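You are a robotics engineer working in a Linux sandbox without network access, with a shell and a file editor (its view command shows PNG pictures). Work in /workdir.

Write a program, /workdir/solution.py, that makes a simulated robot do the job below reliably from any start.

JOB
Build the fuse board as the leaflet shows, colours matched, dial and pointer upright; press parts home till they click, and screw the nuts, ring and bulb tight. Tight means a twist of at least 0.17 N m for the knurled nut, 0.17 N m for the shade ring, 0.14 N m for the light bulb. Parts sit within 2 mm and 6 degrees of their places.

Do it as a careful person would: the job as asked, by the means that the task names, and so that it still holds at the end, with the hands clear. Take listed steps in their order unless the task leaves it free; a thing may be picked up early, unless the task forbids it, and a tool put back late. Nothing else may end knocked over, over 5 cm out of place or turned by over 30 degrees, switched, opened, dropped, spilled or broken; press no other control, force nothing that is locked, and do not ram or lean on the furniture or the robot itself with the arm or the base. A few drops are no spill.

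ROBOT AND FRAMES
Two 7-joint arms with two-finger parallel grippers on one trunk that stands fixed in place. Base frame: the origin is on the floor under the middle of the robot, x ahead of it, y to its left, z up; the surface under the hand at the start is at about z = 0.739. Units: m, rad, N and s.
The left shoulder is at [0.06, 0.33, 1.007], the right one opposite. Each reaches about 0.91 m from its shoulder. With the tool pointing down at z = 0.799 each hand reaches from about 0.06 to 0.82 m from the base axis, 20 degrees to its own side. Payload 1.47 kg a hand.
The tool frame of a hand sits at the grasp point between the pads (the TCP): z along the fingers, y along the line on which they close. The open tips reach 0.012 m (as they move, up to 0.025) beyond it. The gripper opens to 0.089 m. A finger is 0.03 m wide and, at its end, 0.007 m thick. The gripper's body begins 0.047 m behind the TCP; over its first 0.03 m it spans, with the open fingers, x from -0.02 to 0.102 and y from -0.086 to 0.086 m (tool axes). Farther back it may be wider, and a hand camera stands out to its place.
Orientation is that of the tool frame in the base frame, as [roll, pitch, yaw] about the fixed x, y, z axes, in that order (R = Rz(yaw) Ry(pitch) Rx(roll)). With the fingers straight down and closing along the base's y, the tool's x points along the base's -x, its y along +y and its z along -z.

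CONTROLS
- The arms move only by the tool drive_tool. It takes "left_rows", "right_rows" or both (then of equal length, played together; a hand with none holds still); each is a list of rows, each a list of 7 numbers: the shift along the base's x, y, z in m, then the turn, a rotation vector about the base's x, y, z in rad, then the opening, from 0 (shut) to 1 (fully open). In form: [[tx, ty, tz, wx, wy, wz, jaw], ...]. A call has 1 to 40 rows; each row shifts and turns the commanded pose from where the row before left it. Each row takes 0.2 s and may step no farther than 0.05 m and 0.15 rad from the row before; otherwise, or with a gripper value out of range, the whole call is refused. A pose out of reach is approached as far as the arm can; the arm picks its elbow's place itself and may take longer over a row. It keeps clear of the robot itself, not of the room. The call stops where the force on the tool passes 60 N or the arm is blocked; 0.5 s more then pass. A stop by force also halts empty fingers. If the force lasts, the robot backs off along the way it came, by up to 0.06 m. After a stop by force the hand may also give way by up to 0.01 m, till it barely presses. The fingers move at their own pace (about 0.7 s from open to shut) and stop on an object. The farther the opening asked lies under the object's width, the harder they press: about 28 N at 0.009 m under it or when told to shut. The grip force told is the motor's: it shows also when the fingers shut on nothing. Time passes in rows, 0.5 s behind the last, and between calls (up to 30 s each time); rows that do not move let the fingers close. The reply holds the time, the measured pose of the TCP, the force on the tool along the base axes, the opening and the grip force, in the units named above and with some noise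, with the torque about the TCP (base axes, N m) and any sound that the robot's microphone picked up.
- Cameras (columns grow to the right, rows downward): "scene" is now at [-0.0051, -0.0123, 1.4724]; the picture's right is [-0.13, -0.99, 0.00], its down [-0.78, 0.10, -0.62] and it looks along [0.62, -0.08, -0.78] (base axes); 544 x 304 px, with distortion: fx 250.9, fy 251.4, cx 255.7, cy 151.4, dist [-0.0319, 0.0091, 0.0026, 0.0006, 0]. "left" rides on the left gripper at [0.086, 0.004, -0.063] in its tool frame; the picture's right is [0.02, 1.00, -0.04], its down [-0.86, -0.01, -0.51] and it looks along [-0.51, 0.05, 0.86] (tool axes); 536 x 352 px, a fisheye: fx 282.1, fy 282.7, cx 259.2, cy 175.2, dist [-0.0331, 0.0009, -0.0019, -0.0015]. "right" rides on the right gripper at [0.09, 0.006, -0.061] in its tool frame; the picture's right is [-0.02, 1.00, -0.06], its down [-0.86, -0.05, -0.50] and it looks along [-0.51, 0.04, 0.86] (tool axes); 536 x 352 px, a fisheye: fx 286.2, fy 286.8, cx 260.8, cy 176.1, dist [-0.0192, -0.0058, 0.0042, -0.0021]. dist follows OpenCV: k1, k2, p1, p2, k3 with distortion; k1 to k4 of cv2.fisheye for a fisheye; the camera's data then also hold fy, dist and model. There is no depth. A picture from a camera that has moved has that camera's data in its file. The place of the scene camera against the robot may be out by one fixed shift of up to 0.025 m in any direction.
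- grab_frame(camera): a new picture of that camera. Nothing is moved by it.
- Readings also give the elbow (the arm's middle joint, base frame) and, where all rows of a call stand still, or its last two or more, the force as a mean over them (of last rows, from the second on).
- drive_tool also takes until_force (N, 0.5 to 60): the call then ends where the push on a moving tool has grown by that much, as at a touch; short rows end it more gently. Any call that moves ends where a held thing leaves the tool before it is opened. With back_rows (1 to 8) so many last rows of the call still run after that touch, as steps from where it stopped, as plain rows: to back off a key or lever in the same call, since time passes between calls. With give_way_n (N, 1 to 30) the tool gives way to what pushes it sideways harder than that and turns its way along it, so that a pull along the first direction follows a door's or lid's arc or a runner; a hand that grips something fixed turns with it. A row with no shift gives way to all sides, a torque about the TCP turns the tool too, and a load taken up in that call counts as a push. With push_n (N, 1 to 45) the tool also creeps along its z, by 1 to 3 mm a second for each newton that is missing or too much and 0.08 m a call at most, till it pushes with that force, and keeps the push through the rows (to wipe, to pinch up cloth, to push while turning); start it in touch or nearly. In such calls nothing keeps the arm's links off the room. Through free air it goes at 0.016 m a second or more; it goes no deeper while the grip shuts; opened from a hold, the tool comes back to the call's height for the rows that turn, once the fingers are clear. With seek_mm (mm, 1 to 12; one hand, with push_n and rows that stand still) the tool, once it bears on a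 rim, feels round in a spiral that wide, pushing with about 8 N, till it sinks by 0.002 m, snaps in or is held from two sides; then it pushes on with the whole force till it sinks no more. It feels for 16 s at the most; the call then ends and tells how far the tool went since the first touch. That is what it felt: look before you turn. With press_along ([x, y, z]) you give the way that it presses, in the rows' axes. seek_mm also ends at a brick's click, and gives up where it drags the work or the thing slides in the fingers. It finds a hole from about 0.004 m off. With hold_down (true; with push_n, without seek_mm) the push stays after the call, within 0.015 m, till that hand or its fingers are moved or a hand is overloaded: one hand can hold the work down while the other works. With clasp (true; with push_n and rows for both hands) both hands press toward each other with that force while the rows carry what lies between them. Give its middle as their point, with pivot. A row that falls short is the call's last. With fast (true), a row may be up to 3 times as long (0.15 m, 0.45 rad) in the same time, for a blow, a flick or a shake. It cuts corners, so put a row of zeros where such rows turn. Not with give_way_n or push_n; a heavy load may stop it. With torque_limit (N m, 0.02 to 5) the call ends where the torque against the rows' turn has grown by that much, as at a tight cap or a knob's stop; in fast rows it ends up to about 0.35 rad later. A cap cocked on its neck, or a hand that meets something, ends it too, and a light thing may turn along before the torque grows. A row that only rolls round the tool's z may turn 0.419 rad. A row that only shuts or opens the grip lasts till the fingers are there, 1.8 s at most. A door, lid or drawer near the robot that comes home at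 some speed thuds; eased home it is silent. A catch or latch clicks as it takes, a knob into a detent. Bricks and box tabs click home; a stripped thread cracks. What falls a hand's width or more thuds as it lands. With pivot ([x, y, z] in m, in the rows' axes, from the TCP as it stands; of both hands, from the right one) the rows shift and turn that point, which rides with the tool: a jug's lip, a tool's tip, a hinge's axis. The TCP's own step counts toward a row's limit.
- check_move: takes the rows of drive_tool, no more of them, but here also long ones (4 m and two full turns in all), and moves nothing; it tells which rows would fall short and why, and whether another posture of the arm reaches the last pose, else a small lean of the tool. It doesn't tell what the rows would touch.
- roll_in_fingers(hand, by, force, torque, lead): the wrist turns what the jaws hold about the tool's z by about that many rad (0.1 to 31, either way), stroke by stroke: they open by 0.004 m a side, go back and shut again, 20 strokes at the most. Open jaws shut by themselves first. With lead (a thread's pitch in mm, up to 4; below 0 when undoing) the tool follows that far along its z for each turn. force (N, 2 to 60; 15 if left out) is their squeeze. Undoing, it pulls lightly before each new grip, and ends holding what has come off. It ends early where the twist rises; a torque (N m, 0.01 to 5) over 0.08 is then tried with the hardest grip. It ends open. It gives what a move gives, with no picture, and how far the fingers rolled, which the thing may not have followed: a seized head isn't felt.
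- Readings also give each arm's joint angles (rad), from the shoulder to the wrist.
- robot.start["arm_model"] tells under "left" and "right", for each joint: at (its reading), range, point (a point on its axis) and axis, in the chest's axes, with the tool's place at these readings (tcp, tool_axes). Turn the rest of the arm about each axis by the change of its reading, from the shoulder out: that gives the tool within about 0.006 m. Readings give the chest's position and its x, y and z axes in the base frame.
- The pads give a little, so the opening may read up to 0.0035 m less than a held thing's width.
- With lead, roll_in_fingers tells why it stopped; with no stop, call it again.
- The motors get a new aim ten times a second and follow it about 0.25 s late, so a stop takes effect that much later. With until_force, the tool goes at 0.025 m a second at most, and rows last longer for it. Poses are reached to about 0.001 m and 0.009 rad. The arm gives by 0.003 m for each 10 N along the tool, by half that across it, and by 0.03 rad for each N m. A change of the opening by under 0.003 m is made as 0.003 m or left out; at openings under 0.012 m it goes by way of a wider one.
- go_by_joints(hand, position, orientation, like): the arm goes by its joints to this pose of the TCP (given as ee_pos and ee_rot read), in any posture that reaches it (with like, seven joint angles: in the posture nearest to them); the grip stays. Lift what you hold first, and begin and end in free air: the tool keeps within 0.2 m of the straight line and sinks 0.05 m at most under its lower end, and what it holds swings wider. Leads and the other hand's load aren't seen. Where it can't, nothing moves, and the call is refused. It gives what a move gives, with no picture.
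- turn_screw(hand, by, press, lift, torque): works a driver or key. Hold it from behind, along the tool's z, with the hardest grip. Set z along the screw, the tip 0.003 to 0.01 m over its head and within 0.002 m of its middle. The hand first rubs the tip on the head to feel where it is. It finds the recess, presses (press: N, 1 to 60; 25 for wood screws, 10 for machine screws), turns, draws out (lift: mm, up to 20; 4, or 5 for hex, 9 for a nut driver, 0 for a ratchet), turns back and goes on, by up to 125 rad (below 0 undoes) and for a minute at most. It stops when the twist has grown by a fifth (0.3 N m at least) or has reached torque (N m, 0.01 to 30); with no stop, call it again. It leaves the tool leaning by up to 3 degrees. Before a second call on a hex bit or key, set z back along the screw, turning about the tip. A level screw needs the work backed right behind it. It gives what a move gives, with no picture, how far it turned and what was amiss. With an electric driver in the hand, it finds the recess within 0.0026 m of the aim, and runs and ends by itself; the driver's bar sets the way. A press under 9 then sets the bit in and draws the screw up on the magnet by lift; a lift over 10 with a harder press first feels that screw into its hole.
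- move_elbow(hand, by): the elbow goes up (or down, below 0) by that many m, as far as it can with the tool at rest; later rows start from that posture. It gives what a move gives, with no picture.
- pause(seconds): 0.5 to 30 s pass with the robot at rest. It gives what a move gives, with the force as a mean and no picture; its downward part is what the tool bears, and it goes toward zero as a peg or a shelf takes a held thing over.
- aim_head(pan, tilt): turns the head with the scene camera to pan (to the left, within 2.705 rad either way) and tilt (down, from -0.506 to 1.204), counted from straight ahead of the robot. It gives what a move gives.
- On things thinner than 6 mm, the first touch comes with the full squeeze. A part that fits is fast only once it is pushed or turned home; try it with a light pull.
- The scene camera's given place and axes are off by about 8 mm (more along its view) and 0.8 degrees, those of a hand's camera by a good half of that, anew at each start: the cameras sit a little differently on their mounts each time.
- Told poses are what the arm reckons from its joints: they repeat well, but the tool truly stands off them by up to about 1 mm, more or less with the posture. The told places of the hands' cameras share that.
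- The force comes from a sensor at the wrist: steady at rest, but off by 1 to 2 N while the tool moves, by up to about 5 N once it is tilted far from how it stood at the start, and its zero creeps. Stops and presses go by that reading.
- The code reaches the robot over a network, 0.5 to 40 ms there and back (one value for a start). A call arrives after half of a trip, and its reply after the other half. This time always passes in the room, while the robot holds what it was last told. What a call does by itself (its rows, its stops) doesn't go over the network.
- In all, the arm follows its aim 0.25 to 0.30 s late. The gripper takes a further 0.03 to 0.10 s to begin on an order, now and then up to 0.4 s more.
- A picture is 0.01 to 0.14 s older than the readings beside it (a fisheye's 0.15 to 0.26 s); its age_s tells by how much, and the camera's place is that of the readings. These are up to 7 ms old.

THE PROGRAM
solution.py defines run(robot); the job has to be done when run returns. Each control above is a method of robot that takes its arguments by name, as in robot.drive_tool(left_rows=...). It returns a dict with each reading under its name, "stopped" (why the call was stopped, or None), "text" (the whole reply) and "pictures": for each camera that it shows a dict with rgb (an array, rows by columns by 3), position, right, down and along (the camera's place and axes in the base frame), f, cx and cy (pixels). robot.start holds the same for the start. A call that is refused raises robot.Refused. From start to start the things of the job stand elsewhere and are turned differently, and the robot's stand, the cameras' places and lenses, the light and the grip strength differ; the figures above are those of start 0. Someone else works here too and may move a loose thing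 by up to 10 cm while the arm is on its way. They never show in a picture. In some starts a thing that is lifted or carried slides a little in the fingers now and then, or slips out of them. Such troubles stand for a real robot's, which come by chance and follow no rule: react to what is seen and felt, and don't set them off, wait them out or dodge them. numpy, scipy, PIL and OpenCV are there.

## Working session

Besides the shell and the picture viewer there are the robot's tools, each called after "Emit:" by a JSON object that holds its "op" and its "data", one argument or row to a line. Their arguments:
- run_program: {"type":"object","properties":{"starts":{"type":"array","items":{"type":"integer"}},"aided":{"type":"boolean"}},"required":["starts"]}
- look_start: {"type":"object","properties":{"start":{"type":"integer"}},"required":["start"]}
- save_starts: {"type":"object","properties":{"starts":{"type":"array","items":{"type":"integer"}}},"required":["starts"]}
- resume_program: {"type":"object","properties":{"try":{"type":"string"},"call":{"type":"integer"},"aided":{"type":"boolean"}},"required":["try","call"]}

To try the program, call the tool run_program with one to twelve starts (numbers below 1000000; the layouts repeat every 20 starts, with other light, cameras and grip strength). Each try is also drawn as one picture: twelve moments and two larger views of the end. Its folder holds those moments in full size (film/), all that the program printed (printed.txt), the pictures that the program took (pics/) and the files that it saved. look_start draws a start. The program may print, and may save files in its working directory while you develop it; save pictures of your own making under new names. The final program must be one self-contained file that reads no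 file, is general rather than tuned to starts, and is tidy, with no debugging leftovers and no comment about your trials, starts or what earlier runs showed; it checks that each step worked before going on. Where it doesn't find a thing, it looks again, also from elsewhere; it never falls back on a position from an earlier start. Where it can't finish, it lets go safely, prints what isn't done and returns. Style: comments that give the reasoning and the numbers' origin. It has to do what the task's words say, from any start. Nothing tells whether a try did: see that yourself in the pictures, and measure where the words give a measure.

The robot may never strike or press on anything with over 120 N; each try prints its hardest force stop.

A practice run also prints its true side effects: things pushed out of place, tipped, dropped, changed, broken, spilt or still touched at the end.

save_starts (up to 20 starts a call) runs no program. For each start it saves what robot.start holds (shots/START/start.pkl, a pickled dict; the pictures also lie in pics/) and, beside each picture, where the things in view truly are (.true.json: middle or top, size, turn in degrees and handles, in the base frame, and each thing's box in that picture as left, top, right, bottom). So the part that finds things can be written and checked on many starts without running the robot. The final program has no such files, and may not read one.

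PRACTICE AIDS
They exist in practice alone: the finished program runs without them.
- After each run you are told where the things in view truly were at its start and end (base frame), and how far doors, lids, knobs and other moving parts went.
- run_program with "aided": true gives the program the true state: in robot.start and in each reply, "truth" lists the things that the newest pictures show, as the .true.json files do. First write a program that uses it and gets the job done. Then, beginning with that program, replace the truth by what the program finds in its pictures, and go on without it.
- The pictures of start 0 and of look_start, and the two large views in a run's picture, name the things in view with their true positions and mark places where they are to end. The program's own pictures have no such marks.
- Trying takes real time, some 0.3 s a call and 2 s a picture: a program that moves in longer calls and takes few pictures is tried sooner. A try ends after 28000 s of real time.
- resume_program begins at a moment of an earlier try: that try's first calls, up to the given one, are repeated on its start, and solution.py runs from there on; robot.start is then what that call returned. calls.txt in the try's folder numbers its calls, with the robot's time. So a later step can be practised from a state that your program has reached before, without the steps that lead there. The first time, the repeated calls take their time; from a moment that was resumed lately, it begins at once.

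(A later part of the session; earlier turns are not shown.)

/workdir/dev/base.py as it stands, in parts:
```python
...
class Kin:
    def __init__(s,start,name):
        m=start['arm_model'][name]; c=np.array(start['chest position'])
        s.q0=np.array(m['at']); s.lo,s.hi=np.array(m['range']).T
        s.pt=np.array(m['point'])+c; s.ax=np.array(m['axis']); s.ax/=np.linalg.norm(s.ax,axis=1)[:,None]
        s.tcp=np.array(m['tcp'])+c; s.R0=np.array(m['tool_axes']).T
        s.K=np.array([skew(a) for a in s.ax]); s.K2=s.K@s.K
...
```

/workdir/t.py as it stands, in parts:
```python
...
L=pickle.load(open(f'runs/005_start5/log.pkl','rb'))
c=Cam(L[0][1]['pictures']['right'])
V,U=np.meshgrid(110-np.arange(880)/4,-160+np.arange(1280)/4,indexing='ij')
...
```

View /workdir/v/a.png

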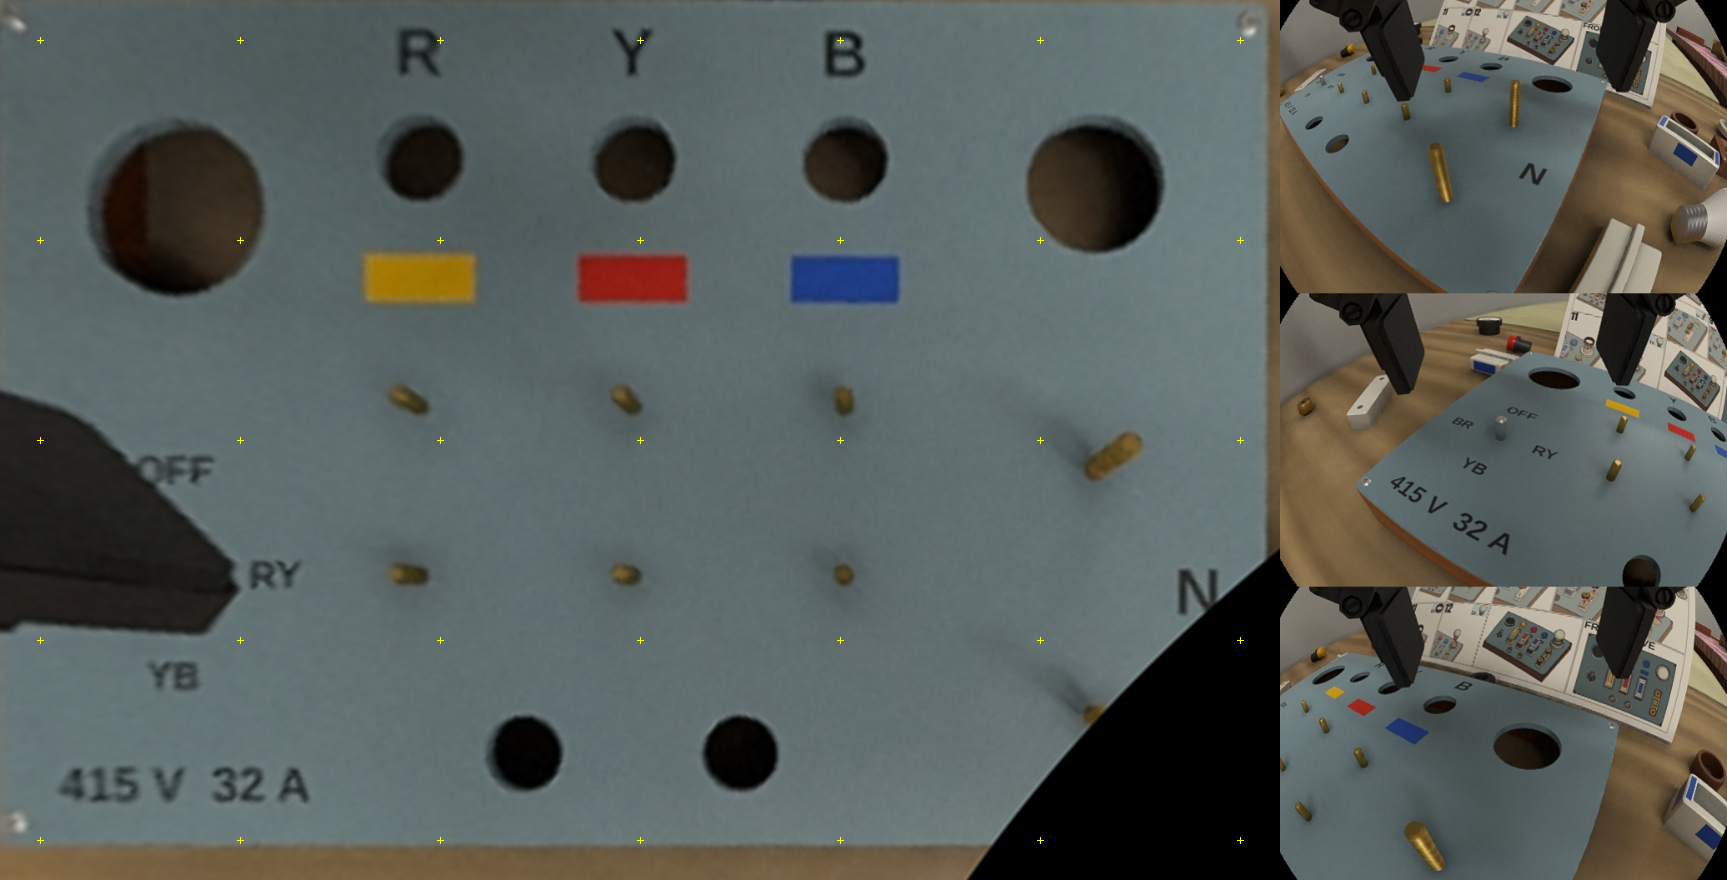

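```bash
mkdir -p /workdir/src && cd /workdir && cat > src/a_head.py <<'E'
"""Builds the fuse board from the loose parts on the bench.

Lengths are metres, except in the drawings of the parts: those are millimetres of a kit whose
board is 300 mm long. The whole kit is larger by one common factor, which is measured on the board.
"""
import itertools

import cv2
import numpy as np
from scipy import ndimage
from scipy.spatial.transform import Rotation

cv2.setNumThreads(1)

MM = 0.001
DEG = np.pi / 180
X, Y, Z = np.eye(3)


class Trouble(Exception):
    """A step did not work out; the caller looks again and retries."""


# ---------------------------------------------------------------------------------------------
# Poses are 4 x 4 matrices.

def unit(v):
    return v / (np.linalg.norm(v, axis=-1, keepdims=True) + 1e-12)


def dot(a, b):
    return np.einsum('...i,...i->...', a, b)


def cross(a, b):
    return a[..., [1, 2, 0]] * b[..., [2, 0, 1]] - a[..., [2, 0, 1]] * b[..., [1, 2, 0]]


def wrap(angle):
    return (angle + np.pi) % (2 * np.pi) - np.pi


def pose(at=(0, 0, 0), axes=np.eye(3)):
    T = np.eye(4)
    T[:3, :3], T[:3, 3] = axes, at
    return T


def turn(vector):
    return pose(axes=cv2.Rodrigues(np.array(vector, float))[0])


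def turn_of(T):
    return Rotation.from_matrix(T[:3, :3]).as_rotvec()


def inverse(T):
    return pose(-T[:3, :3].T @ T[:3, 3], T[:3, :3].T)


def apply(T, points):
    return np.asarray(points) @ T[:3, :3].T + T[:3, 3]


def nudged(T, shift=(0, 0, 0), spin=(0, 0, 0)):
    """T shifted along, and turned in place about, the outer frame's axes."""
    return pose(T[:3, 3] + shift, turn(spin)[:3, :3] @ T[:3, :3])


def distance(A, B):
    return np.linalg.norm(A[:3, 3] - B[:3, 3])


def angle_between(a, b):
    return np.arccos(np.clip(dot(unit(a), unit(b)), -1, 1))


def swing(a, b):
    """The shortest turn that takes direction a to direction b."""
    return unit(cross(a, b)) * angle_between(a, b)


def circle(n):
    a = np.arange(n) * 2 * np.pi / n
    return np.stack([np.cos(a), np.sin(a), 0 * a], 1)


def spread(a, b, step):
    """The middles of equal pieces of the line from a to b, each at most one step long."""
    a, b = np.array(a, float), np.array(b, float)
    n = max(1, int(np.ceil(np.linalg.norm(b - a) / step)))
    return a + np.multiply.outer((np.arange(n) + 0.5) / n, b - a)
E
cat > src/b_shapes.py <<'E'


# ---------------------------------------------------------------------------------------------
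# Drawings of the parts, measured in close-up pictures. z is up as the part sits on the board,
# y points to the board's top edge, and the origin is in the middle of the underside.

WHITE, BLACK, BRASS, BROWN, STEEL, TINT, PANEL, ANY = range(8)


class Shape:
    """A union of convex pieces, with samples of its edges (to fit) and skin (to compare colours).

    An edge sample is: point, tangent, the normals of both faces, radius of its rounding, length,
    weight when it is no outline, piece. A skin sample is: point, normal, area, paint, piece.
    """

    def __init__(self, step=2.5):
        self.step, self.edges, self.skin, self.hulls, self.corners = step, [], [], [], []

    def _add(self, table, points, *columns):
        columns = [np.broadcast_to(c, (len(points), np.shape(c)[-1] if np.ndim(c) else 1))
                   for c in (*columns, len(self.hulls) - 1)]
        table.append(np.hstack([points, *columns]))

    def _line(self, a, b, n1, n2, radius, weight):
        points = spread(a, b, self.step)
        length = np.linalg.norm(b - a) / len(points)
        self._add(self.edges, points, unit(b - a), n1, n2, radius, length, weight)

    def _rim(self, middle, r, n1, n2, weight):
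        out = circle(max(10, int(2 * np.pi * r / self.step)))
        self._add(self.edges, middle + r * out, cross(Z, out), n1[0] * out + n1[1] * Z,
                  n2[0] * out + n2[1] * Z, 0, 2 * np.pi * r / len(out), weight)

    def _face(self, middle, u, v, normal, paint):
        step = 1.4 * self.step
        points = (middle + spread(-u, u, step)[:, None] + spread(-v, v, step)).reshape(-1, 3)
        self._add(self.skin, points, normal, 4 * np.linalg.norm(cross(u, v)) / len(points), paint)

    def _scrape(self, inside):
        self.skin = [s[~inside(s[:, :3])] for s in self.skin]

    def box(self, width, length, z0, z1, paint, radius=0.0, y=0.0):
        middle, half = np.array([0, y, (z0 + z1) / 2]), np.array([width, length, z1 - z0]) / 2
        normals = np.vstack([np.eye(3), -np.eye(3)])
        self.hulls.append(np.c_[normals, normals @ middle + np.r_[half, half]])
        self.corners.append(middle + half * list(itertools.product((-1, 1), repeat=3)))
        for a, b, c in ((X, Y, Z), (Y, Z, X), (Z, X, Y)):
            for s in (-1, 1):
                self._face(middle + s * a * half, b * half, c * half, s * a, paint)
                for t in (-1, 1):
                    at, way = middle + (s * b + t * c) * (half - radius), a * (half - radius)
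                    self._line(at - way, at + way, s * b, t * c, radius, 0)
        return self

    def turned(self, profile, paint, at=(0, 0), marks=()):
        """A convex body of revolution from (radius, z) pairs; marks are rims that always show."""
        at, out = np.array([*at, 0.0]), circle(16)
        p = np.array([(0, profile[0][1]), *profile, (0, profile[-1][1])], float)
        normals = unit(np.diff(p, axis=0))[:, ::-1] * (1, -1)
        planes = [np.c_[n[0] * out + n[1] * Z, np.full(16, n @ q)] for n, q in zip(normals, p)]
        self.hulls.append(np.unique(np.vstack(planes).round(6), axis=0))
        self.hulls[-1][:, 3] += self.hulls[-1][:, :3] @ at
        self.corners.append(np.vstack([at + r * circle(24) + z * Z for r, z in profile]))
        for i, (r, z) in enumerate(profile):
            self._rim(at + z * Z, r, normals[i], normals[i + 1], i in marks)
        for a, b, n in zip(p, p[1:], normals):
            rings = spread(a, b, self.step)
            length, way = np.linalg.norm(b - a) / len(rings), unit(b - a)
            for r, z in rings:
                out = circle(max(4, int(np.pi * r / self.step)))
                self._add(self.skin, at + r * out + z * Z, n[0] * out + n[1] * Z,
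                          2 * np.pi * r * length / len(out), paint)
                if n[0] > 0.01:
                    out, sides = circle(72)[::2], n[0] * circle(72)[1::2] + n[1] * Z
                    self._add(self.edges, at + r * out + z * Z, way[0] * out + way[1] * Z,
                              sides, np.roll(sides, 1, 0), 0, length, 0)
        return self

    def label(self, middle, size, normal, paint):
        """A painted rectangle on the last piece."""
        middle, half = np.array(middle, float), np.array(size) / 2
        u, v = np.diag(half)[half > 0]
        self._scrape(lambda p: (np.abs(p - middle) < half + 0.5).all(1))
        self._face(middle, u, v, normal, paint)
        for a, b in ((u, v), (-u, v), (v, u), (-v, u)):
            self._line(middle + a - b, middle + a + b, normal, normal, 0, 1)
        return self

    def hole(self, middle, r, facing=1, weight=1):
        """The mouth of a bore along z in the last piece."""
        middle = np.array(middle, float)
        self._scrape(lambda p: np.linalg.norm((p - middle) * (1, 1, 50), axis=1) < r + 0.3)
        self._rim(middle, r, (0, facing), (-0.95, 0.3 * facing) if not weight else (0, facing), weight)
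        return self

    def scaled(self, factor):
        """A copy in metres, ready for use."""
        new, k = Shape(), factor * MM
        new.edges, new.skin = np.vstack(self.edges), np.vstack(self.skin)
        new.edges[:, [0, 1, 2, 12, 13]] *= k
        new.skin[:, [0, 1, 2, 6]] *= k, k, k, k * k
        new.hulls = np.vstack(self.hulls) * (1, 1, 1, k)
        new.first_plane = np.cumsum([0] + [len(h) for h in self.hulls[:-1]])
        new.corners = [c * k for c in self.corners]
        new.outer = np.vstack(new.corners)
        new.middle = new.outer[:, 2].max() / 2 * Z
        new.radius = np.linalg.norm(new.outer - new.middle, axis=1).max()
        return new

    def hides(self, points, eye, piece=None):
        """Which points have a piece, other than their own, between them and the eye."""
        normals, offsets = self.hulls[:, :3].astype('f4'), self.hulls[:, 3].astype('f4') - 0.25 * MM
        here = normals @ points.T.astype('f4') - offsets[:, None]
        slope = (normals @ eye.astype('f4') - offsets)[:, None] - here + 1e-12
        meet = -here / slope
        enter = np.maximum.reduceat(np.where(slope < 0, meet, 0), self.first_plane)
        leave = np.minimum.reduceat(np.where(slope > 0, meet, 1), self.first_plane)
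        hit = enter < leave
        if piece is not None:
            hit[piece.astype(int), np.arange(len(points))] = False
        return hit.any(0)

    def edges_seen(self, eye):
        """Points, tangents and lengths of the outlines and painted edges that the eye sees."""
        e = self.edges
        sight = eye - e[:, :3]
        d1, d2 = dot(sight, e[:, 6:9]), dot(sight, e[:, 9:12])
        keep = (d1 * d2 < 0) | ((d1 > 0) & (e[:, 14] > 0))
        e, d1, d2 = e[keep], np.abs(d1[keep, None]), np.abs(d2[keep, None])
        points = e[:, :3] + e[:, 12:13] * unit(e[:, 6:9] * d2 + e[:, 9:12] * d1)
        free = ~self.hides(points, eye, e[:, 15])
        self.last = np.flatnonzero(keep)[free]  # DEV
        return points[free], e[free, 3:6], e[free, 13]

    def skin_seen(self, eye):
        """Points, apparent areas and paints of the skin that the eye sees."""
        facing = dot(unit(eye - self.skin[:, :3]), self.skin[:, 3:6])
        s, facing = self.skin[facing > 0.2], facing[facing > 0.2]
        free = ~self.hides(s[:, :3], eye, s[:, 8])
        return s[free, :3], s[free, 6] * facing[free], s[free, 7].astype(int)


# Places on the board's panel.
PANEL_TOP = 36.0
WAYS = (-50.0, 0.0, 50.0)
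LAMP_Y, PATCH_Y, FUSE_Y = 62.0, 34.0, -16.0
METER_AT, KNOB_AT, HOLDER_AT, NEUTRAL_AT = (-108, 51), (-108, -36), (109, 56), (109, -40)
BUSHES_AT = ((-25.5, -78), (25.5, -78))
STUDS_AT = ((109, -11), (109, -69))


def draw_board():
    s = Shape(4).box(300, 200, PANEL_TOP - 4, PANEL_TOP, PANEL)
    holes = [(METER_AT, 21), (HOLDER_AT, 16), *[(at, 8.9) for at in BUSHES_AT]]
    for at, r in holes + [((x, LAMP_Y), 10) for x in WAYS]:
        s.hole((*at, PANEL_TOP), r, weight=0)
    s.step = 2
    for x in WAYS:
        s.label((x, PATCH_Y, PANEL_TOP), (26, 11, 0), Z, TINT)
    for x, y in itertools.product(WAYS, (-20, 20)):
        s.turned([(2, PANEL_TOP), (2, PANEL_TOP + 9)], BRASS, (x, FUSE_Y + y))
    for at in STUDS_AT:
        s.turned([(2.5, PANEL_TOP), (2.5, 62.6)], BRASS, at)
    s.turned([(3, PANEL_TOP), (3, PANEL_TOP + 10)], STEEL, KNOB_AT)
    s.step = 12
    return s.box(300, 200, 0, PANEL_TOP - 4, ANY)


def draw_bush():
    s = Shape().turned([(7.8, 0), (8.5, 1), (8.5, 10)], BLACK)
    return s.turned([(11.7, 10), (11.7, 18.3), (10.7, 19.5)], BLACK).hole((0, 0, 19.5), 5.6, weight=0)


def draw_lamp():
    s = Shape().turned([(8.6, 0), (9.6, 1.2), (9.6, 19)], BLACK)
    s.turned([(13.2, 19), (13.2, 23.5)], BLACK)
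    return s.turned([(11.6, 23.5), (11.6, 30), (10.8, 32.8), (9, 34.3)], TINT, marks=[0])


def draw_knob():
    s = Shape().turned([(15.4, 0), (15.4, 3), (13.8, 4.5)], BLACK)
    s.box(10, 31, 4.5, 20, BLACK, 1.5, y=1.7)
    return s.label((0, 9, 20), (2.6, 14, 0), Z, WHITE)


def draw_meter():
    s = Shape().turned([(19.5, 0), (20.5, 1.2), (20.5, 18)], BLACK)
    s.turned([(24.5, 18), (24.5, 29), (23.2, 30.5)], BLACK).hole((0, 0, 30.5), 21.5)
    s.turned([(21.5, 30.4), (21.5, 30.5)], WHITE)
    return s.label((0, -12, 30.5), (20, 8, 0), Z, ANY)


def draw_base():
    s = Shape().box(28.6, 70.6, 0, 25.3, WHITE, 2)
    s.label((0, 0, 25.3), (17, 53, 0), Z, ANY)
    for side in (-1, 1):
        s.label((0, 31 * side, 25.3), (21, 4.6, 0), Z, TINT)
        s.label((0, 35.3 * side, 15), (21, 0, 12), side * Y, TINT)
        s.label((14.3 * side, 0, 15), (0, 23, 12), side * X, TINT)
    return s


def draw_carrier():
    s = Shape().box(16, 52, 0, 15, WHITE, 0.8)
    for side in (-1, 1):
        s.label((0, 26 * side, 7.5), (10, 0, 12), side * Y, BRASS)
    s.box(23.8, 57.3, 15, 20, WHITE, 1.2).box(16, 46, 20, 35.5, WHITE, 2.5)
    return s.label((0, 0, 35.5), (10, 32, 0), Z, TINT)


def draw_block():
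    s = Shape().box(23.8, 80, 0, 16.3, WHITE, 1)
    for y in (-29, 29):
        s.hole((0, y, 16.3), 3).hole((0, y, 0), 3, -1)
    return s


def draw_link():
    s = Shape()
    for side in (-1, 1):
        s.box(14.4, 29.2, 0, 2, BRASS, y=23.6 * side)
        s.hole((0, 29 * side, 2), 3).hole((0, 29 * side, 0), 3, -1)
        s.box(14.4, 2, 0, 8.7, BRASS, y=8 * side)
    return s.box(14.4, 18, 8.7, 10.7, BRASS)


def draw_nut():
    s = Shape().turned([(7, 0), (7, 4)], BRASS).hole((0, 0, 0), 2.8, -1)
    return s.turned([(11.4, 4), (11.4, 16)], BRASS).hole((0, 0, 16), 2.8)


def draw_holder():
    s = Shape().turned([(15.5, 0), (15.5, 9)], WHITE).turned([(24.8, 9), (24.8, 15), (23.8, 16)], WHITE)
    return s.turned([(14.6, 16), (14.6, 43)], WHITE).hole((0, 0, 43), 12.3)


def draw_ring():
    s = Shape(2).turned([(19.5, 0), (19.5, 14)], BROWN)
    return s.hole((0, 0, 14), 15.3).hole((0, 0, 0), 15.3, -1)


def draw_bulb():
    globe = [(20.5 * np.cos(a), 47.1 + 20.5 * np.sin(a)) for a in np.arange(-22, 90, 15) * DEG]
    s = Shape().turned([(9.5, 0), (11.5, 2), (11.5, 17)], STEEL)
    return s.turned([(11.8, 17), (13, 23)], WHITE).turned([(13, 23), *globe], WHITE)
E
cat > src/c_view.py <<'E'


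# ---------------------------------------------------------------------------------------------
# Pictures, and fitting a drawing to them.

FULL_GAP = 0.089


def fingertip(gap):
    """How far the tips reach beyond the TCP: they ride on 55 mm links, 12 mm open, 25 mm at most."""
    return np.sqrt(0.055 ** 2 - (gap / 2 - 0.009) ** 2) - 0.030


def sample(image, pixels):
    """Bilinear values at an array of (column, row); zero outside the picture."""
    flat = pixels.reshape(-1, 2).astype('f4')
    grid = np.zeros((len(flat) // 256 + 1, 256, 2), 'f4')
    grid.reshape(-1, 2)[:len(flat)] = flat
    values = cv2.remap(image, grid, None, cv2.INTER_LINEAR).reshape(-1, *image.shape[2:])
    return values[:len(flat)].reshape(pixels.shape[:-1] + image.shape[2:])


class View:
    """One picture with its camera's pose and lens."""

    def __init__(self, data, name):
        self.name, self.rgb = name, data['rgb']
        axes = np.array([data['right'], data['down'], data['along']]).T
        self.told = pose(data['position'], Rotation.from_matrix(axes).as_matrix())
        self.pose = self.told
        self.focal = np.array([data['f'], data.get('fy', data['f'])])
        self.centre = np.array([data['cx'], data['cy']])
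        self.fisheye = data.get('model') == 'fisheye'
        self.dist = np.array(data.get('dist', np.zeros(5)), float)
        self.valid = np.zeros(self.rgb.shape[:2], 'u1')
        self.valid[3:-3, 3:-3] = 255
        if self.fisheye:
            # The corners lie outside the lens's circle and are black.
            labels = cv2.connectedComponents((self.rgb.max(2) < 9).astype('u1'))[1]
            corners = np.isin(labels, labels[[0, 0, -1, -1], [0, -1, 0, -1]]) & (labels > 0)
            rows, columns = np.indices(labels.shape)
            corners &= np.hypot(columns - self.centre[0], rows - self.centre[1]) > 0.85 * data['f']
            self.valid[cv2.dilate(corners.astype('u1'), np.ones((13, 13))) > 0] = 0

    @property
    def eye(self):
        return self.pose[:3, 3]

    def project(self, points):
        return self.through_lens((np.asarray(points) - self.eye) @ self.pose[:3, :3])

    def through_lens(self, p):
        k = self.dist
        if self.fisheye:
            r = np.hypot(p[..., 0], p[..., 1]) + 1e-12
            t = np.arctan2(r, p[..., 2])
            s = np.minimum(t * t, 1.5)
            gain = t * (1 + s * (k[0] + s * (k[1] + s * (k[2] + s * k[3])))) / r
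            return p[..., :2] * gain[..., None] * self.focal + self.centre
        x, y = np.moveaxis(p[..., :2] / np.maximum(p[..., 2:], MM), -1, 0)
        s = x * x + y * y
        gain = 1 + s * (k[0] + s * (k[1] + s * k[4])) * (s < 3) + 2 * (k[2] * y + k[3] * x)
        return np.stack([x * gain + k[3] * s, y * gain + k[2] * s], -1) * self.focal + self.centre

    def shows(self, pixels):
        return sample(self.valid, pixels) == 255

    def cover(self, image, corners, value, margin):
        """Paints the picture of the convex body with these corners, wider by margin pixels."""
        between = (corners[:, None] + corners[::1 + len(corners) // 9]).reshape(-1, 3) / 2
        pixels = self.project(np.vstack([corners, between])).clip(-3000, 3000)
        outline = cv2.convexHull(pixels.round().astype('i4'))
        cv2.fillConvexPoly(image, outline, value)
        if margin:
            cv2.polylines(image, [outline], True, value, 2 * margin)

    def mask_fingers(self, tool, gap, margin):
        # Sections of a finger: distance from its tip, inner and outer face, half width (mm).
        sections = ((0, 0, 7, 15), (40, 0, 17, 15), (42, 2, 24, 16), (75, -3, 42, 20))
        for side, pair in itertools.product((-1, 1), (sections[:2], sections[2:])):
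            corners = [(s * half * MM, side * (gap / 2 + y * MM), fingertip(gap) - back * MM)
                       for back, *faces, half in pair for y in faces for s in (-1, 1)]
            self.cover(self.valid, apply(tool, corners), 0, margin)

    def outline(self, shape, T, others=()):
        """The visible edge samples: points in the shape's frame, pixels, normals, lengths."""
        points, tangents, lengths = shape.edges_seen(apply(inverse(T), self.eye))
        world = apply(T, points)
        pixels = self.project(world)
        way = self.project(world + lengths[:, None] * tangents @ T[:3, :3].T) - pixels
        keep = self.shows(pixels) & ~self.hidden(world, others)
        self.last = shape.last[keep]  # DEV
        return (points[keep], pixels[keep], unit(way[keep])[:, ::-1] * (1, -1),
                np.linalg.norm(way[keep], axis=1))

    def hidden(self, points, others):
        hit = np.zeros(len(points), bool)
        for shape, T in others:
            local, eye = apply(inverse(T), points), apply(inverse(T), self.eye)
            miss = np.linalg.norm(cross(unit(eye - local), shape.middle - local), axis=1)
            near = miss < shape.radius
            if near.any():
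                hit[near] |= shape.hides(local[near], eye)
        return hit

    def nearest_edges(self, pixels, normals, reach):
        """How far along each normal the likeliest edge lies (pixels), and how plain it is (0..1)."""
        steps = np.arange(-np.ceil(reach) - 2, np.ceil(reach) + 2.1, 0.5)
        line = pixels[:, None] + steps[:, None] * normals[:, None]
        aside = normals[:, None, ::-1] * (1, -1)
        colour = sample(self.rgb, np.array([line - aside, line, line + aside])).mean(0, dtype='f4')
        rise = np.linalg.norm(colour[:, 4:] + colour[:, 3:-1] - colour[:, 1:-3] - colour[:, :-4], axis=2)
        before, here, after = rise[:, :-2], rise[:, 1:-1], rise[:, 2:]
        steps, rows = steps[3:-3], np.arange(len(pixels))
        merit = np.sqrt(here) * (here > before) * (here >= after) * np.exp(-(steps / reach) ** 2)
        best = merit.argmax(1)
        a, b, c = before[rows, best], here[rows, best], after[rows, best]
        offset = steps[best] + 0.25 * (c - a) / np.maximum(2 * b - a - c, 1e-3)
        return offset.clip(-reach - 1, reach + 1), (merit[rows, best] > 0) * b ** 2 / (b ** 2 + 25 ** 2)

    def edge_equations(self, shape, T, reach, others=()):
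        """For each matched edge sample: its place, d(pixel)/d(place), its miss and its weight."""
        points, pixels, normals, lengths = self.outline(shape, T, others)
        world = apply(T, points)
        miss, plain = self.nearest_edges(pixels, normals, reach)
        slope = dot(self.project(world[:, None] + 1e-5 * np.eye(3)) - pixels[:, None], normals[:, None])
        weight = plain * np.minimum(lengths, 4) / (1 + (miss / (0.4 * reach)) ** 2) ** 2
        return world, slope / 1e-5, miss, weight


def solve(rows, misses, weights, prior):
    """Weighted least squares, with a pull of each unknown towards zero."""
    A, b, w = np.vstack(rows), np.concatenate(misses), np.concatenate(weights)
    return np.linalg.solve((A.T * w) @ A + np.diag(prior), (A.T * w) @ b)


FLAT = np.eye(6)[[0, 1, 5]]
UPRIGHT = np.eye(6)[[0, 1, 2, 5]]
FREE = np.eye(6)


def fit(shape, T, views, freedom=FLAT, reaches=(6, 4, 3, 2, 2), others=()):
    """Moves the shape, along the given rows of (shift, spin), till its edges lie on the pictures'."""
    for reach in reaches:
        middle = apply(T, shape.middle)
        world, slope, miss, weight = zip(*[v.edge_equations(shape, T, reach, others) for v in views])
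        rows = [np.c_[s, cross(p - middle, s)] @ freedom.T for p, s in zip(world, slope)]
        # The weak pull keeps still what the pictures can't tell, such as a round part's spin.
        step = solve(rows, miss, weight, freedom ** 2 @ np.repeat([1e5, 100], 3)) @ freedom
        T = pose(middle + step[:3]) @ turn(step[3:]) @ pose(-middle) @ T
    return T


def calibrate(drawing, T, scale, views, errors, reaches):
    """Fits the board's pose and size together with each camera's error on its mount."""
    names = list(errors)
    for reach in reaches:
        shape, rows, misses, weights = drawing.scaled(scale), [], [], []
        for view in views:
            view.pose = view.told @ errors[view.name]
            world, slope, miss, weight = view.edge_equations(shape, T, reach)
            arm, axes = world - T[:3, 3], view.pose[:3, :3]
            mounts = np.zeros((len(world), len(names), 6))
            mounts[:, names.index(view.name)] = -np.c_[slope @ axes, cross(world - view.eye, slope) @ axes]
            rows.append(np.c_[slope, cross(arm, slope)[:, 2], dot(arm, slope),
                              mounts.reshape(len(world), 6 * len(names))])
            misses.append(miss)
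            weights.append(weight)
        # The mounts are told to about 5 mm and half a degree.
        rows.append(np.eye(5 + 6 * len(names))[5:])
        misses.append(-np.concatenate([np.r_[E[:3, 3], turn_of(E)] for E in errors.values()]))
        weights.append(np.tile(np.repeat([5 * MM, 0.5 * DEG], 3), len(names)) ** -2.0 * 5 * reach ** 2)
        step = solve(rows, misses, weights, np.full(5 + 6 * len(names), 100.0))
        T, scale = nudged(T, step[:3], step[3] * Z), scale * (1 + step[4])
        for name, s in zip(names, step[5:].reshape(-1, 6)):
            errors[name] = errors[name] @ pose(s[:3]) @ turn(s[3:])
    for view in views:
        view.pose = view.told @ errors[view.name]
    return T, scale
E
cat > dev/load.py <<'E'
import os
os.environ['OPENBLAS_NUM_THREADS']='1'
import glob,pickle,sys,time,json
for _f in sorted(glob.glob('/workdir/src/[a-y]_*.py')): exec(compile(open(_f).read(),_f,'exec'))
np.set_printoptions(precision=4,suppress=True,linewidth=160)
def overlay(view,items,k=3,crop=None,size=None,mask=False):
    im=view.rgb[...,::-1].copy(); im=(255*(im/255)**.75).astype('u1')
    if mask: im[view.valid==0,2]=120
    x0=y0=0
    if crop is not None:
        c=view.project(crop[0]); h=int(crop[1]*view.focal[0]/np.linalg.norm(crop[0]-view.eye))+2
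        x0,y0=int(c[0])-h,int(c[1])-h; k=size/(2*h)
        im=cv2.warpAffine(im,np.array([[1,0,-x0],[0,1,-y0]],float),(2*h,2*h)); im=cv2.resize(im,(size,size),interpolation=cv2.INTER_CUBIC)
    else: im=cv2.resize(im,None,fx=k,fy=k,interpolation=cv2.INTER_CUBIC)
    for sh,T in items:
        for p in view.outline(sh,T)[1]:
            x,y=((p-(x0,y0)+.5)*k-.5).round().astype(int); cv2.circle(im,(int(x),int(y)),1 if k>2.5 else 0,(0,255,0),-1)
    return im[::-1,::-1].copy() if view.fisheye else im
def sheet(ims,cols,out='/workdir/v/a.png'):
    h=max(i.shape[0] for i in ims); w=max(i.shape[1] for i in ims)
    M=np.zeros((-(-len(ims)//cols)*h,cols*w,3),np.uint8)
    for k,i in enumerate(ims): M[k//cols*h:k//cols*h+i.shape[0],k%cols*w:k%cols*w+i.shape[1]]=i if i.ndim==3 else i[...,None]
    cv2.imwrite(out,M)
def toolpose(rep,n): return pose(rep[n+'_ee_pos'],Rotation.from_euler('xyz',rep[n+'_ee_rot']).as_matrix())
E
cat > dev/measure.py <<'E'
exec(open('/workdir/dev/load.py').read())
def groups(draw,k,T,views):
    sh=draw.scaled(k); gid=np.concatenate([np.full(len(e),i) for i,e in enumerate(draw.edges)]); D={}
    for v in views:
        w,s,m,wt=v.edge_equations(sh,T,4); s=s@T[:3,:3]*k*MM
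        for i,a,b,c in zip(v.last,s,m,wt):
            e=sh.edges[i]; G=draw.edges[gid[i]]; t=e[3:6]
            if np.ptp(G[:,3:6],axis=0).max()<1e-6 and np.ptp(G[:,6:9],axis=0).max()<1e-6:
                ax=np.eye(3)[np.abs(t)<.5]; key=('line','xyz'[np.abs(t).argmax()],*(ax@G[0,:3]+ax@(G[0,6:9]+G[0,9:12])*G[0,12]).round(1).tolist())
            else:
                c0=G[:,:3].mean(0); rad=e[:3]/k/MM-c0; ax=np.array([unit(rad),Z]); key=('rim' if abs(t[2])<1e-6 else 'side',*c0[:2].round().tolist(),round(float(np.linalg.norm(rad)),1),round(float(c0[2]),1))
            D.setdefault(key,[]).append([*(ax@a),b,c,*a])
    out=[]
    for key,r in D.items():
        r=np.array(r)
        if r[:,3].sum()<(8 if key[0]=='side' else 15): continue
        d=solve([r[:,:2]],[r[:,2]],[r[:,3]],[r[:,3].sum()*.02]*2); x=''
        if draw.hulls[0][0,3]>100 and key[0]!='line': x='xy'+str(solve([r[:,[4,5,0]]],[r[:,2]],[r[:,3]],[.1]*3).round(2))
        out.append(' '.join(map(str,key))+f' >{d[0]:+.1f},{d[1]:+.1f}'+x)
    print(' | '.join(out))
P={5:dict(board=(.596,-.096,.732,-90,1.15),link=(.481,-.425,-119,0),knob=(.461,-.36,-75,0),base=(.513,-.513,84,0),bulb=(.598,-.402,None,78),carrier=(.363,-.139,None,90),bush=(.342,-.195,0,0),lamp=(.36,.121,None,79)),
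33:dict(board=(.443,.147,.735,-1,1.05),holder=(.524,-.146,0,0),nut=(.489,-.268,0,0),block=(.554,-.061,19,0),ring=(.625,-.257,0,0),meter=(.672,-.328,140,0))}
ims=[]
for s in P:
    L=pickle.load(open(f'runs/005_start{s}/log.pkl','rb')); V={}
    for tag,rep,r2 in L:
        v=View(rep['pictures']['right'],'right'); v.mask_fingers(toolpose(r2,'right'),.089,15); v.tool=toolpose(r2,'right'); V.setdefault(tag,[]).append(v)
    x,y,z,a,k=P[s].pop('board'); E={'right':np.eye(4)}; bv=V['board']+V.get('bdet',[])
    B,k=calibrate(draw_board(),pose((x,y,z))@turn(a*DEG*Z),k,bv,E,(12,12,8,8,6,4,3,2,2,2))
    print(s,B[:3,3],turn_of(B)/DEG,k,E['right'][:3,3]/MM,turn_of(E['right'])/DEG)
    if 'board' in sys.argv:
        groups(draw_board(),k,B,bv)
        for v in bv: print((fit(draw_board().scaled(k),B,[v],UPRIGHT)-B)[:3,3].round(5)/MM,end='')
        for v in (bv[1],bv[-2]):
            v.valid[:]=255; v.mask_fingers(v.tool,.089,0); ims.append(overlay(v,[(draw_board().scaled(k),B)],1.7,mask=True))
    for n,(x,y,a,tilt) in P[s].items():
        if n not in sys.argv: continue
        for v in V[n]: v.pose=v.told@E['right']
        d=globals()['draw_'+n](); sh=d.scaled(k); best=None
        for aa in ([a] if a is not None else range(0,360,15)):
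            T=turn(aa*DEG*Z)@turn(tilt*DEG*Y); m=apply(T,sh.middle); T[:3,3]=x-m[0],y-m[1],B[2,3]-apply(T,sh.outer)[:,2].min()
            T=fit(sh,T,V[n],reaches=(12,12,8,8,6,4,4,3,3)); sc=sum(v.edge_equations(sh,T,4)[3].sum() for v in V[n])
            if best is None or sc>best[0]: best=sc,T
        T=best[1]; print('\n==',n,apply(T,sh.middle)); groups(d,k,T,V[n])
        ims+=[overlay(v,[(sh,T)],crop=(apply(T,sh.middle),sh.radius*1.05),size=400) for v in V[n][:4]]
sheet(ims,2 if 'board' in sys.argv else 4)
E
python3 dev/measure.py board | sed 's/side[^|]* 3[79]\.[0-9] [^|]*|//g; s/side[^|]* [456][0-9]\.[0-46-9] [^|]*|//g'
```

```text
5 [ 0.5964 -0.0959  0.7324] [  0.       0.     -89.7643] 1.1444653835751422 [ 2.5685 -1.1361  6.9177] [ 0.1429 -0.0742 -0.3508]
line x -100.0 36.0 >+0.2,-0.2 | line x 100.0 36.0 >-0.0,+0.1 | line y -150.0 36.0 >+0.2,+0.2 | line y 150.0 36.0 >+0.1,-0.5 | rim -108.0 51.0 21.0 36.0 >+0.4,+0.2xy[ 0.42 -0.63 -0.3 ] | rim 109.0 56.0 16.0 36.0 >+0.0,+0.3xy[0.19 0.38 0.06] | rim -26.0 -78.0 8.9 36.0 >+0.1,+0.2xy[-0.3  -0.22  0.13] | rim -50.0 62.0 10.0 36.0 >-0.0,+0.3xy[-0.29  0.12 -0.04] | rim -0.0 62.0 10.0 36.0 >+0.0,+0.3xy[-0.07  0.05 -0.14] | rim 50.0 62.0 10.0 36.0 >+0.0,+0.2xy[ 0.03 -0.   -0.17] | line y -37.0 36.0 >-0.3,+0.2 | line y -63.0 36.0 >+0.1,+0.3 | line x 39.5 36.0 >-0.2,+0.3 | line x 28.5 36.0 >-0.1,+0.1 | line y 13.0 36.0 >-0.3,+0.1 | line y -13.0 36.0 >+0.2,+0.2 | line y 63.0 36.0 >-0.2,+0.1 | line y 37.0 36.0 >+0.2,+0.2 | rim -50.0 -36.0 2.0 36.0 >-0.0,-0.2xy[-0.37 -0.26  0.17] | rim -50.0 -36.0 2.0 45.0 >-0.1,+0.0xy[-0.16  0.04 -0.09] | side -50.0 -36.0 2.0 36.9 >+0.0,-0.0xy[-0.47 -0.27  0.19] | side -50.0 -36.0 2.0 38.7 >+0.1,-0.0xy[-0.48 -0.35  0.25] | side -50.0 -36.0 2.0 40.5 >+0.1,-0.0xy[-0.5  -0.36  0.25] |   rim -50.0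 4.0 2.0 36.0 >+0.0,-0.0xy[-0.31 -0.23  0.05] | rim -50.0 4.0 2.0 45.0 >+0.1,+0.0xy[-0.06 -0.17  0.1 ] | side -50.0 4.0 2.0 36.9 >+0.1,-0.0xy[-0.37 -0.21  0.19] | side -50.0 4.0 2.0 38.7 >+0.1,-0.0xy[-0.41 -0.19  0.24] | side -50.0 4.0 2.0 40.5 >+0.2,-0.0xy[-0.43 -0.19  0.26] |   rim -0.0 -36.0 2.0 36.0 >-0.0,-0.1xy[-0.21 -0.33  0.1 ] | rim -0.0 -36.0 2.0 45.0 >-0.1,+0.1xy[-0.13 -0.09 -0.12] | side 0.0 -36.0 2.0 36.9 >+0.1,+0.0xy[-0.39 -0.32  0.2 ] | side 0.0 -36.0 2.0 38.7 >+0.2,+0.0xy[-0.34 -0.34  0.25] | side 0.0 -36.0 2.0 40.5 >+0.2,-0.0xy[-0.31 -0.26  0.24] |   rim -0.0 4.0 2.0 36.0 >+0.0,+0.0xy[-0.11 -0.24 -0.02] | rim -0.0 4.0 2.0 45.0 >+0.2,-0.3xy[-0.14 -0.13  0.13] | side 0.0 4.0 2.0 36.9 >+0.1,+0.0xy[-0.3  -0.21  0.14] | side 0.0 4.0 2.0 38.7 >+0.2,+0.0xy[-0.28 -0.22  0.2 ] | side 0.0 4.0 2.0 40.5 >+0.2,+0.0xy[-0.24 -0.22  0.25] |   rim 50.0 -36.0 2.0 36.0 >+0.2,+0.2xy[ 0.02 -0.36  0.06] | rim 50.0 -36.0 2.0 45.0 >-0.4,+0.5xy[-0.22 -0.04 -0.21] |      rim 50.0 4.0 2.0 36.0 >+0.0,-0.0xy[ 0.05 -0.25 -0.01] | rim 50.0 4.0 2.0 45.0 >-0.2,+0.5xy[-0.05 -0.06  0.05] |      rim 109.0 -11.0 2.5 36.0 >+0.1,+0.3xy[ 0.23  0.18 -0.08] | rim 109.0 -11.0 2.5 62.6 >-0.1,-0.6xy[ 0.13 -0.05 -0.18] |  side 109.0 -11.0 2.5 38.8 >+0.1,-0.0xy[ 0.31 -0.05  0.1 ] |   side 109.0 -11.0 2.5 44.5 >+0.1,-0.0xy[0.18 0.06 0.07] | side 109.0 -11.0 2.5 46.5 >+0.1,-0.0xy[0.07 0.03 0.08] |         rim 109.0 -69.0 2.5 36.0 >-0.1,-0.2xy[ 0.11 -0.16 -0.06] | rim -108.0 -36.0 3.0 36.0 >-0.1,-0.1xy[ 0.12 -0.09 -0.14] | rim -108.0 -36.0 3.0 46.0 >-0.8,+0.9xy[-0.09  0.64 -0.45] |     rim 109.0 -69.0 2.5 62.6 >-0.1,-0.9xy[-0.07 -0.21 -0.49] | side 109.0 -69.0 2.5 46.5 >+0.1,+0.0xy[-0.09  0.05  0.14] |        rim 26.0 -78.0 8.9 36.0 >-0.1,-0.0xy[-0.05 -0.33 -0.04] | line y 150.0 32.0 >+0.2,-0.0 | line x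 -100.0 32.0 >-0.1,+0.3 | line x -100.0 0.0 >+0.1,+0.5 | line z -150.0 -100.0 >+0.3,-0.1
[ 0.03  0.13 -0.27][ 0.04 -0.2  -0.28][ 0.26 -0.07 -0.17][ 0.15  0.16 -0.47][-0.1   0.02 -0.14][ 0.16  0.24 -0.6 ][-0.15 -0.25  0.34][0.01 0.22 0.04][-0.24 -0.11  0.35]33 [0.4425 0.1473 0.7362] [ 0.      0.     -1.1091] 1.0550690928275315 [ 2.3057 -1.8716  0.5525] [ 0.1137  0.1477 -0.1724]
line x -100.0 36.0 >+0.0,-0.1 | line x 100.0 36.0 >+0.0,-0.1 | line y -150.0 36.0 >-0.3,-0.4 | line y 150.0 36.0 >+0.0,+0.0 | rim 109.0 56.0 16.0 36.0 >-0.1,+0.5xy[ 0.17  0.57 -0.11] | rim -26.0 -78.0 8.9 36.0 >+0.0,+0.0xy[-0.15 -0.28 -0.11] | rim 26.0 -78.0 8.9 36.0 >+0.1,+0.3xy[-0.11 -0.31 -0.18] | line y -37.0 36.0 >-0.4,+0.1 | line y -63.0 36.0 >+0.1,-0.0 | line x 39.5 36.0 >-0.2,+0.1 | line x 28.5 36.0 >-0.1,-0.0 | line y 13.0 36.0 >-0.4,+0.2 | line y -13.0 36.0 >+0.3,+0.0 | line y 63.0 36.0 >-0.1,+0.3 | line y 37.0 36.0 >+0.2,+0.3 | rim -50.0 -36.0 2.0 36.0 >-0.2,-0.6xy[-0.17 -0.3  -0.02] | rim -50.0 -36.0 2.0 45.0 >-0.1,-0.2xy[-0.11 -0.02 -0.22] | side -50.0 -36.0 2.0 36.9 >+0.2,+0.0xy[-0.21 -0.03  0.17] | rim -50.0 4.0 2.0 36.0 >-0.0,-0.2xy[-0.19 -0.12  0.05] | rim -50.0 4.0 2.0 45.0 >-0.5,+0.3xy[-0.11  0.19 -0.4 ] | rim -0.0 -36.0 2.0 36.0 >-0.1,-0.5xy[-0.05 -0.43  0.05] | rim -0.0 -36.0 2.0 45.0 >-0.0,-0.3xy[-0.02 -0.31 -0.13] | rim -0.0 4.0 2.0 36.0 >-0.0,-0.2xy[-0.06 -0.21 -0.04] | rim -0.0 4.0 2.0 45.0 >+0.0,-0.2xy[-0.1  -0.09  0.03] | rim 50.0 -36.0 2.0 36.0 >-0.2,-0.3xy[ 0.17 -0.38 -0.02] | rim 50.0 -36.0 2.0 45.0 >+0.2,-0.1xy[ 0.19 -0.2   0.09] |      rim 50.0 4.0 2.0 36.0 >-0.1,-0.1xy[ 0.07 -0.3  -0.08] | rim 50.0 4.0 2.0 45.0 >+0.4,-0.5xy[ 0.01 -0.24  0.26] |      rim 109.0 -69.0 2.5 36.0 >-0.5,+0.1xy[ 0.41  0.01 -0.4 ] | rim 109.0 -69.0 2.5 62.6 >+0.0,-0.8xy[-0.4   0.09 -0.16] |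 rim -108.0 -36.0 3.0 36.0 >-0.4,-0.4xy[ 0.34 -0.31 -0.48] | rim -108.0 -36.0 3.0 46.0 >-0.4,+0.0xy[ 0.35 -0.22 -0.49] | rim -108.0 51.0 21.0 36.0 >+0.2,-0.2xy[ 0.4  -0.42 -0.02] | rim 109.0 -11.0 2.5 36.0 >-0.2,+0.3xy[ 0.41  0.28 -0.09] | rim 109.0 -11.0 2.5 62.6 >+0.1,-0.8xy[-0.53  0.17  0.2 ] | rim -50.0 62.0 10.0 36.0 >-0.0,+0.1xy[-0.27  0.1  -0.18] | rim -0.0 62.0 10.0 36.0 >-0.2,+0.0xy[ 0.06  0.11 -0.17] | rim 50.0 62.0 10.0 36.0 >-0.2,+0.1xy[ 0.2   0.1  -0.21] | line y -150.0 32.0 >-0.5,+0.0 | line x -100.0 32.0 >+0.2,+0.1 | line x -100.0 0.0 >+1.0,+0.3
[ 0.07 -0.1  -0.14][0.24 0.07 0.15][-0.3  -0.08  0.31][-0.1   0.18 -0.21][-0.04 -0.01 -0.1 ]
```

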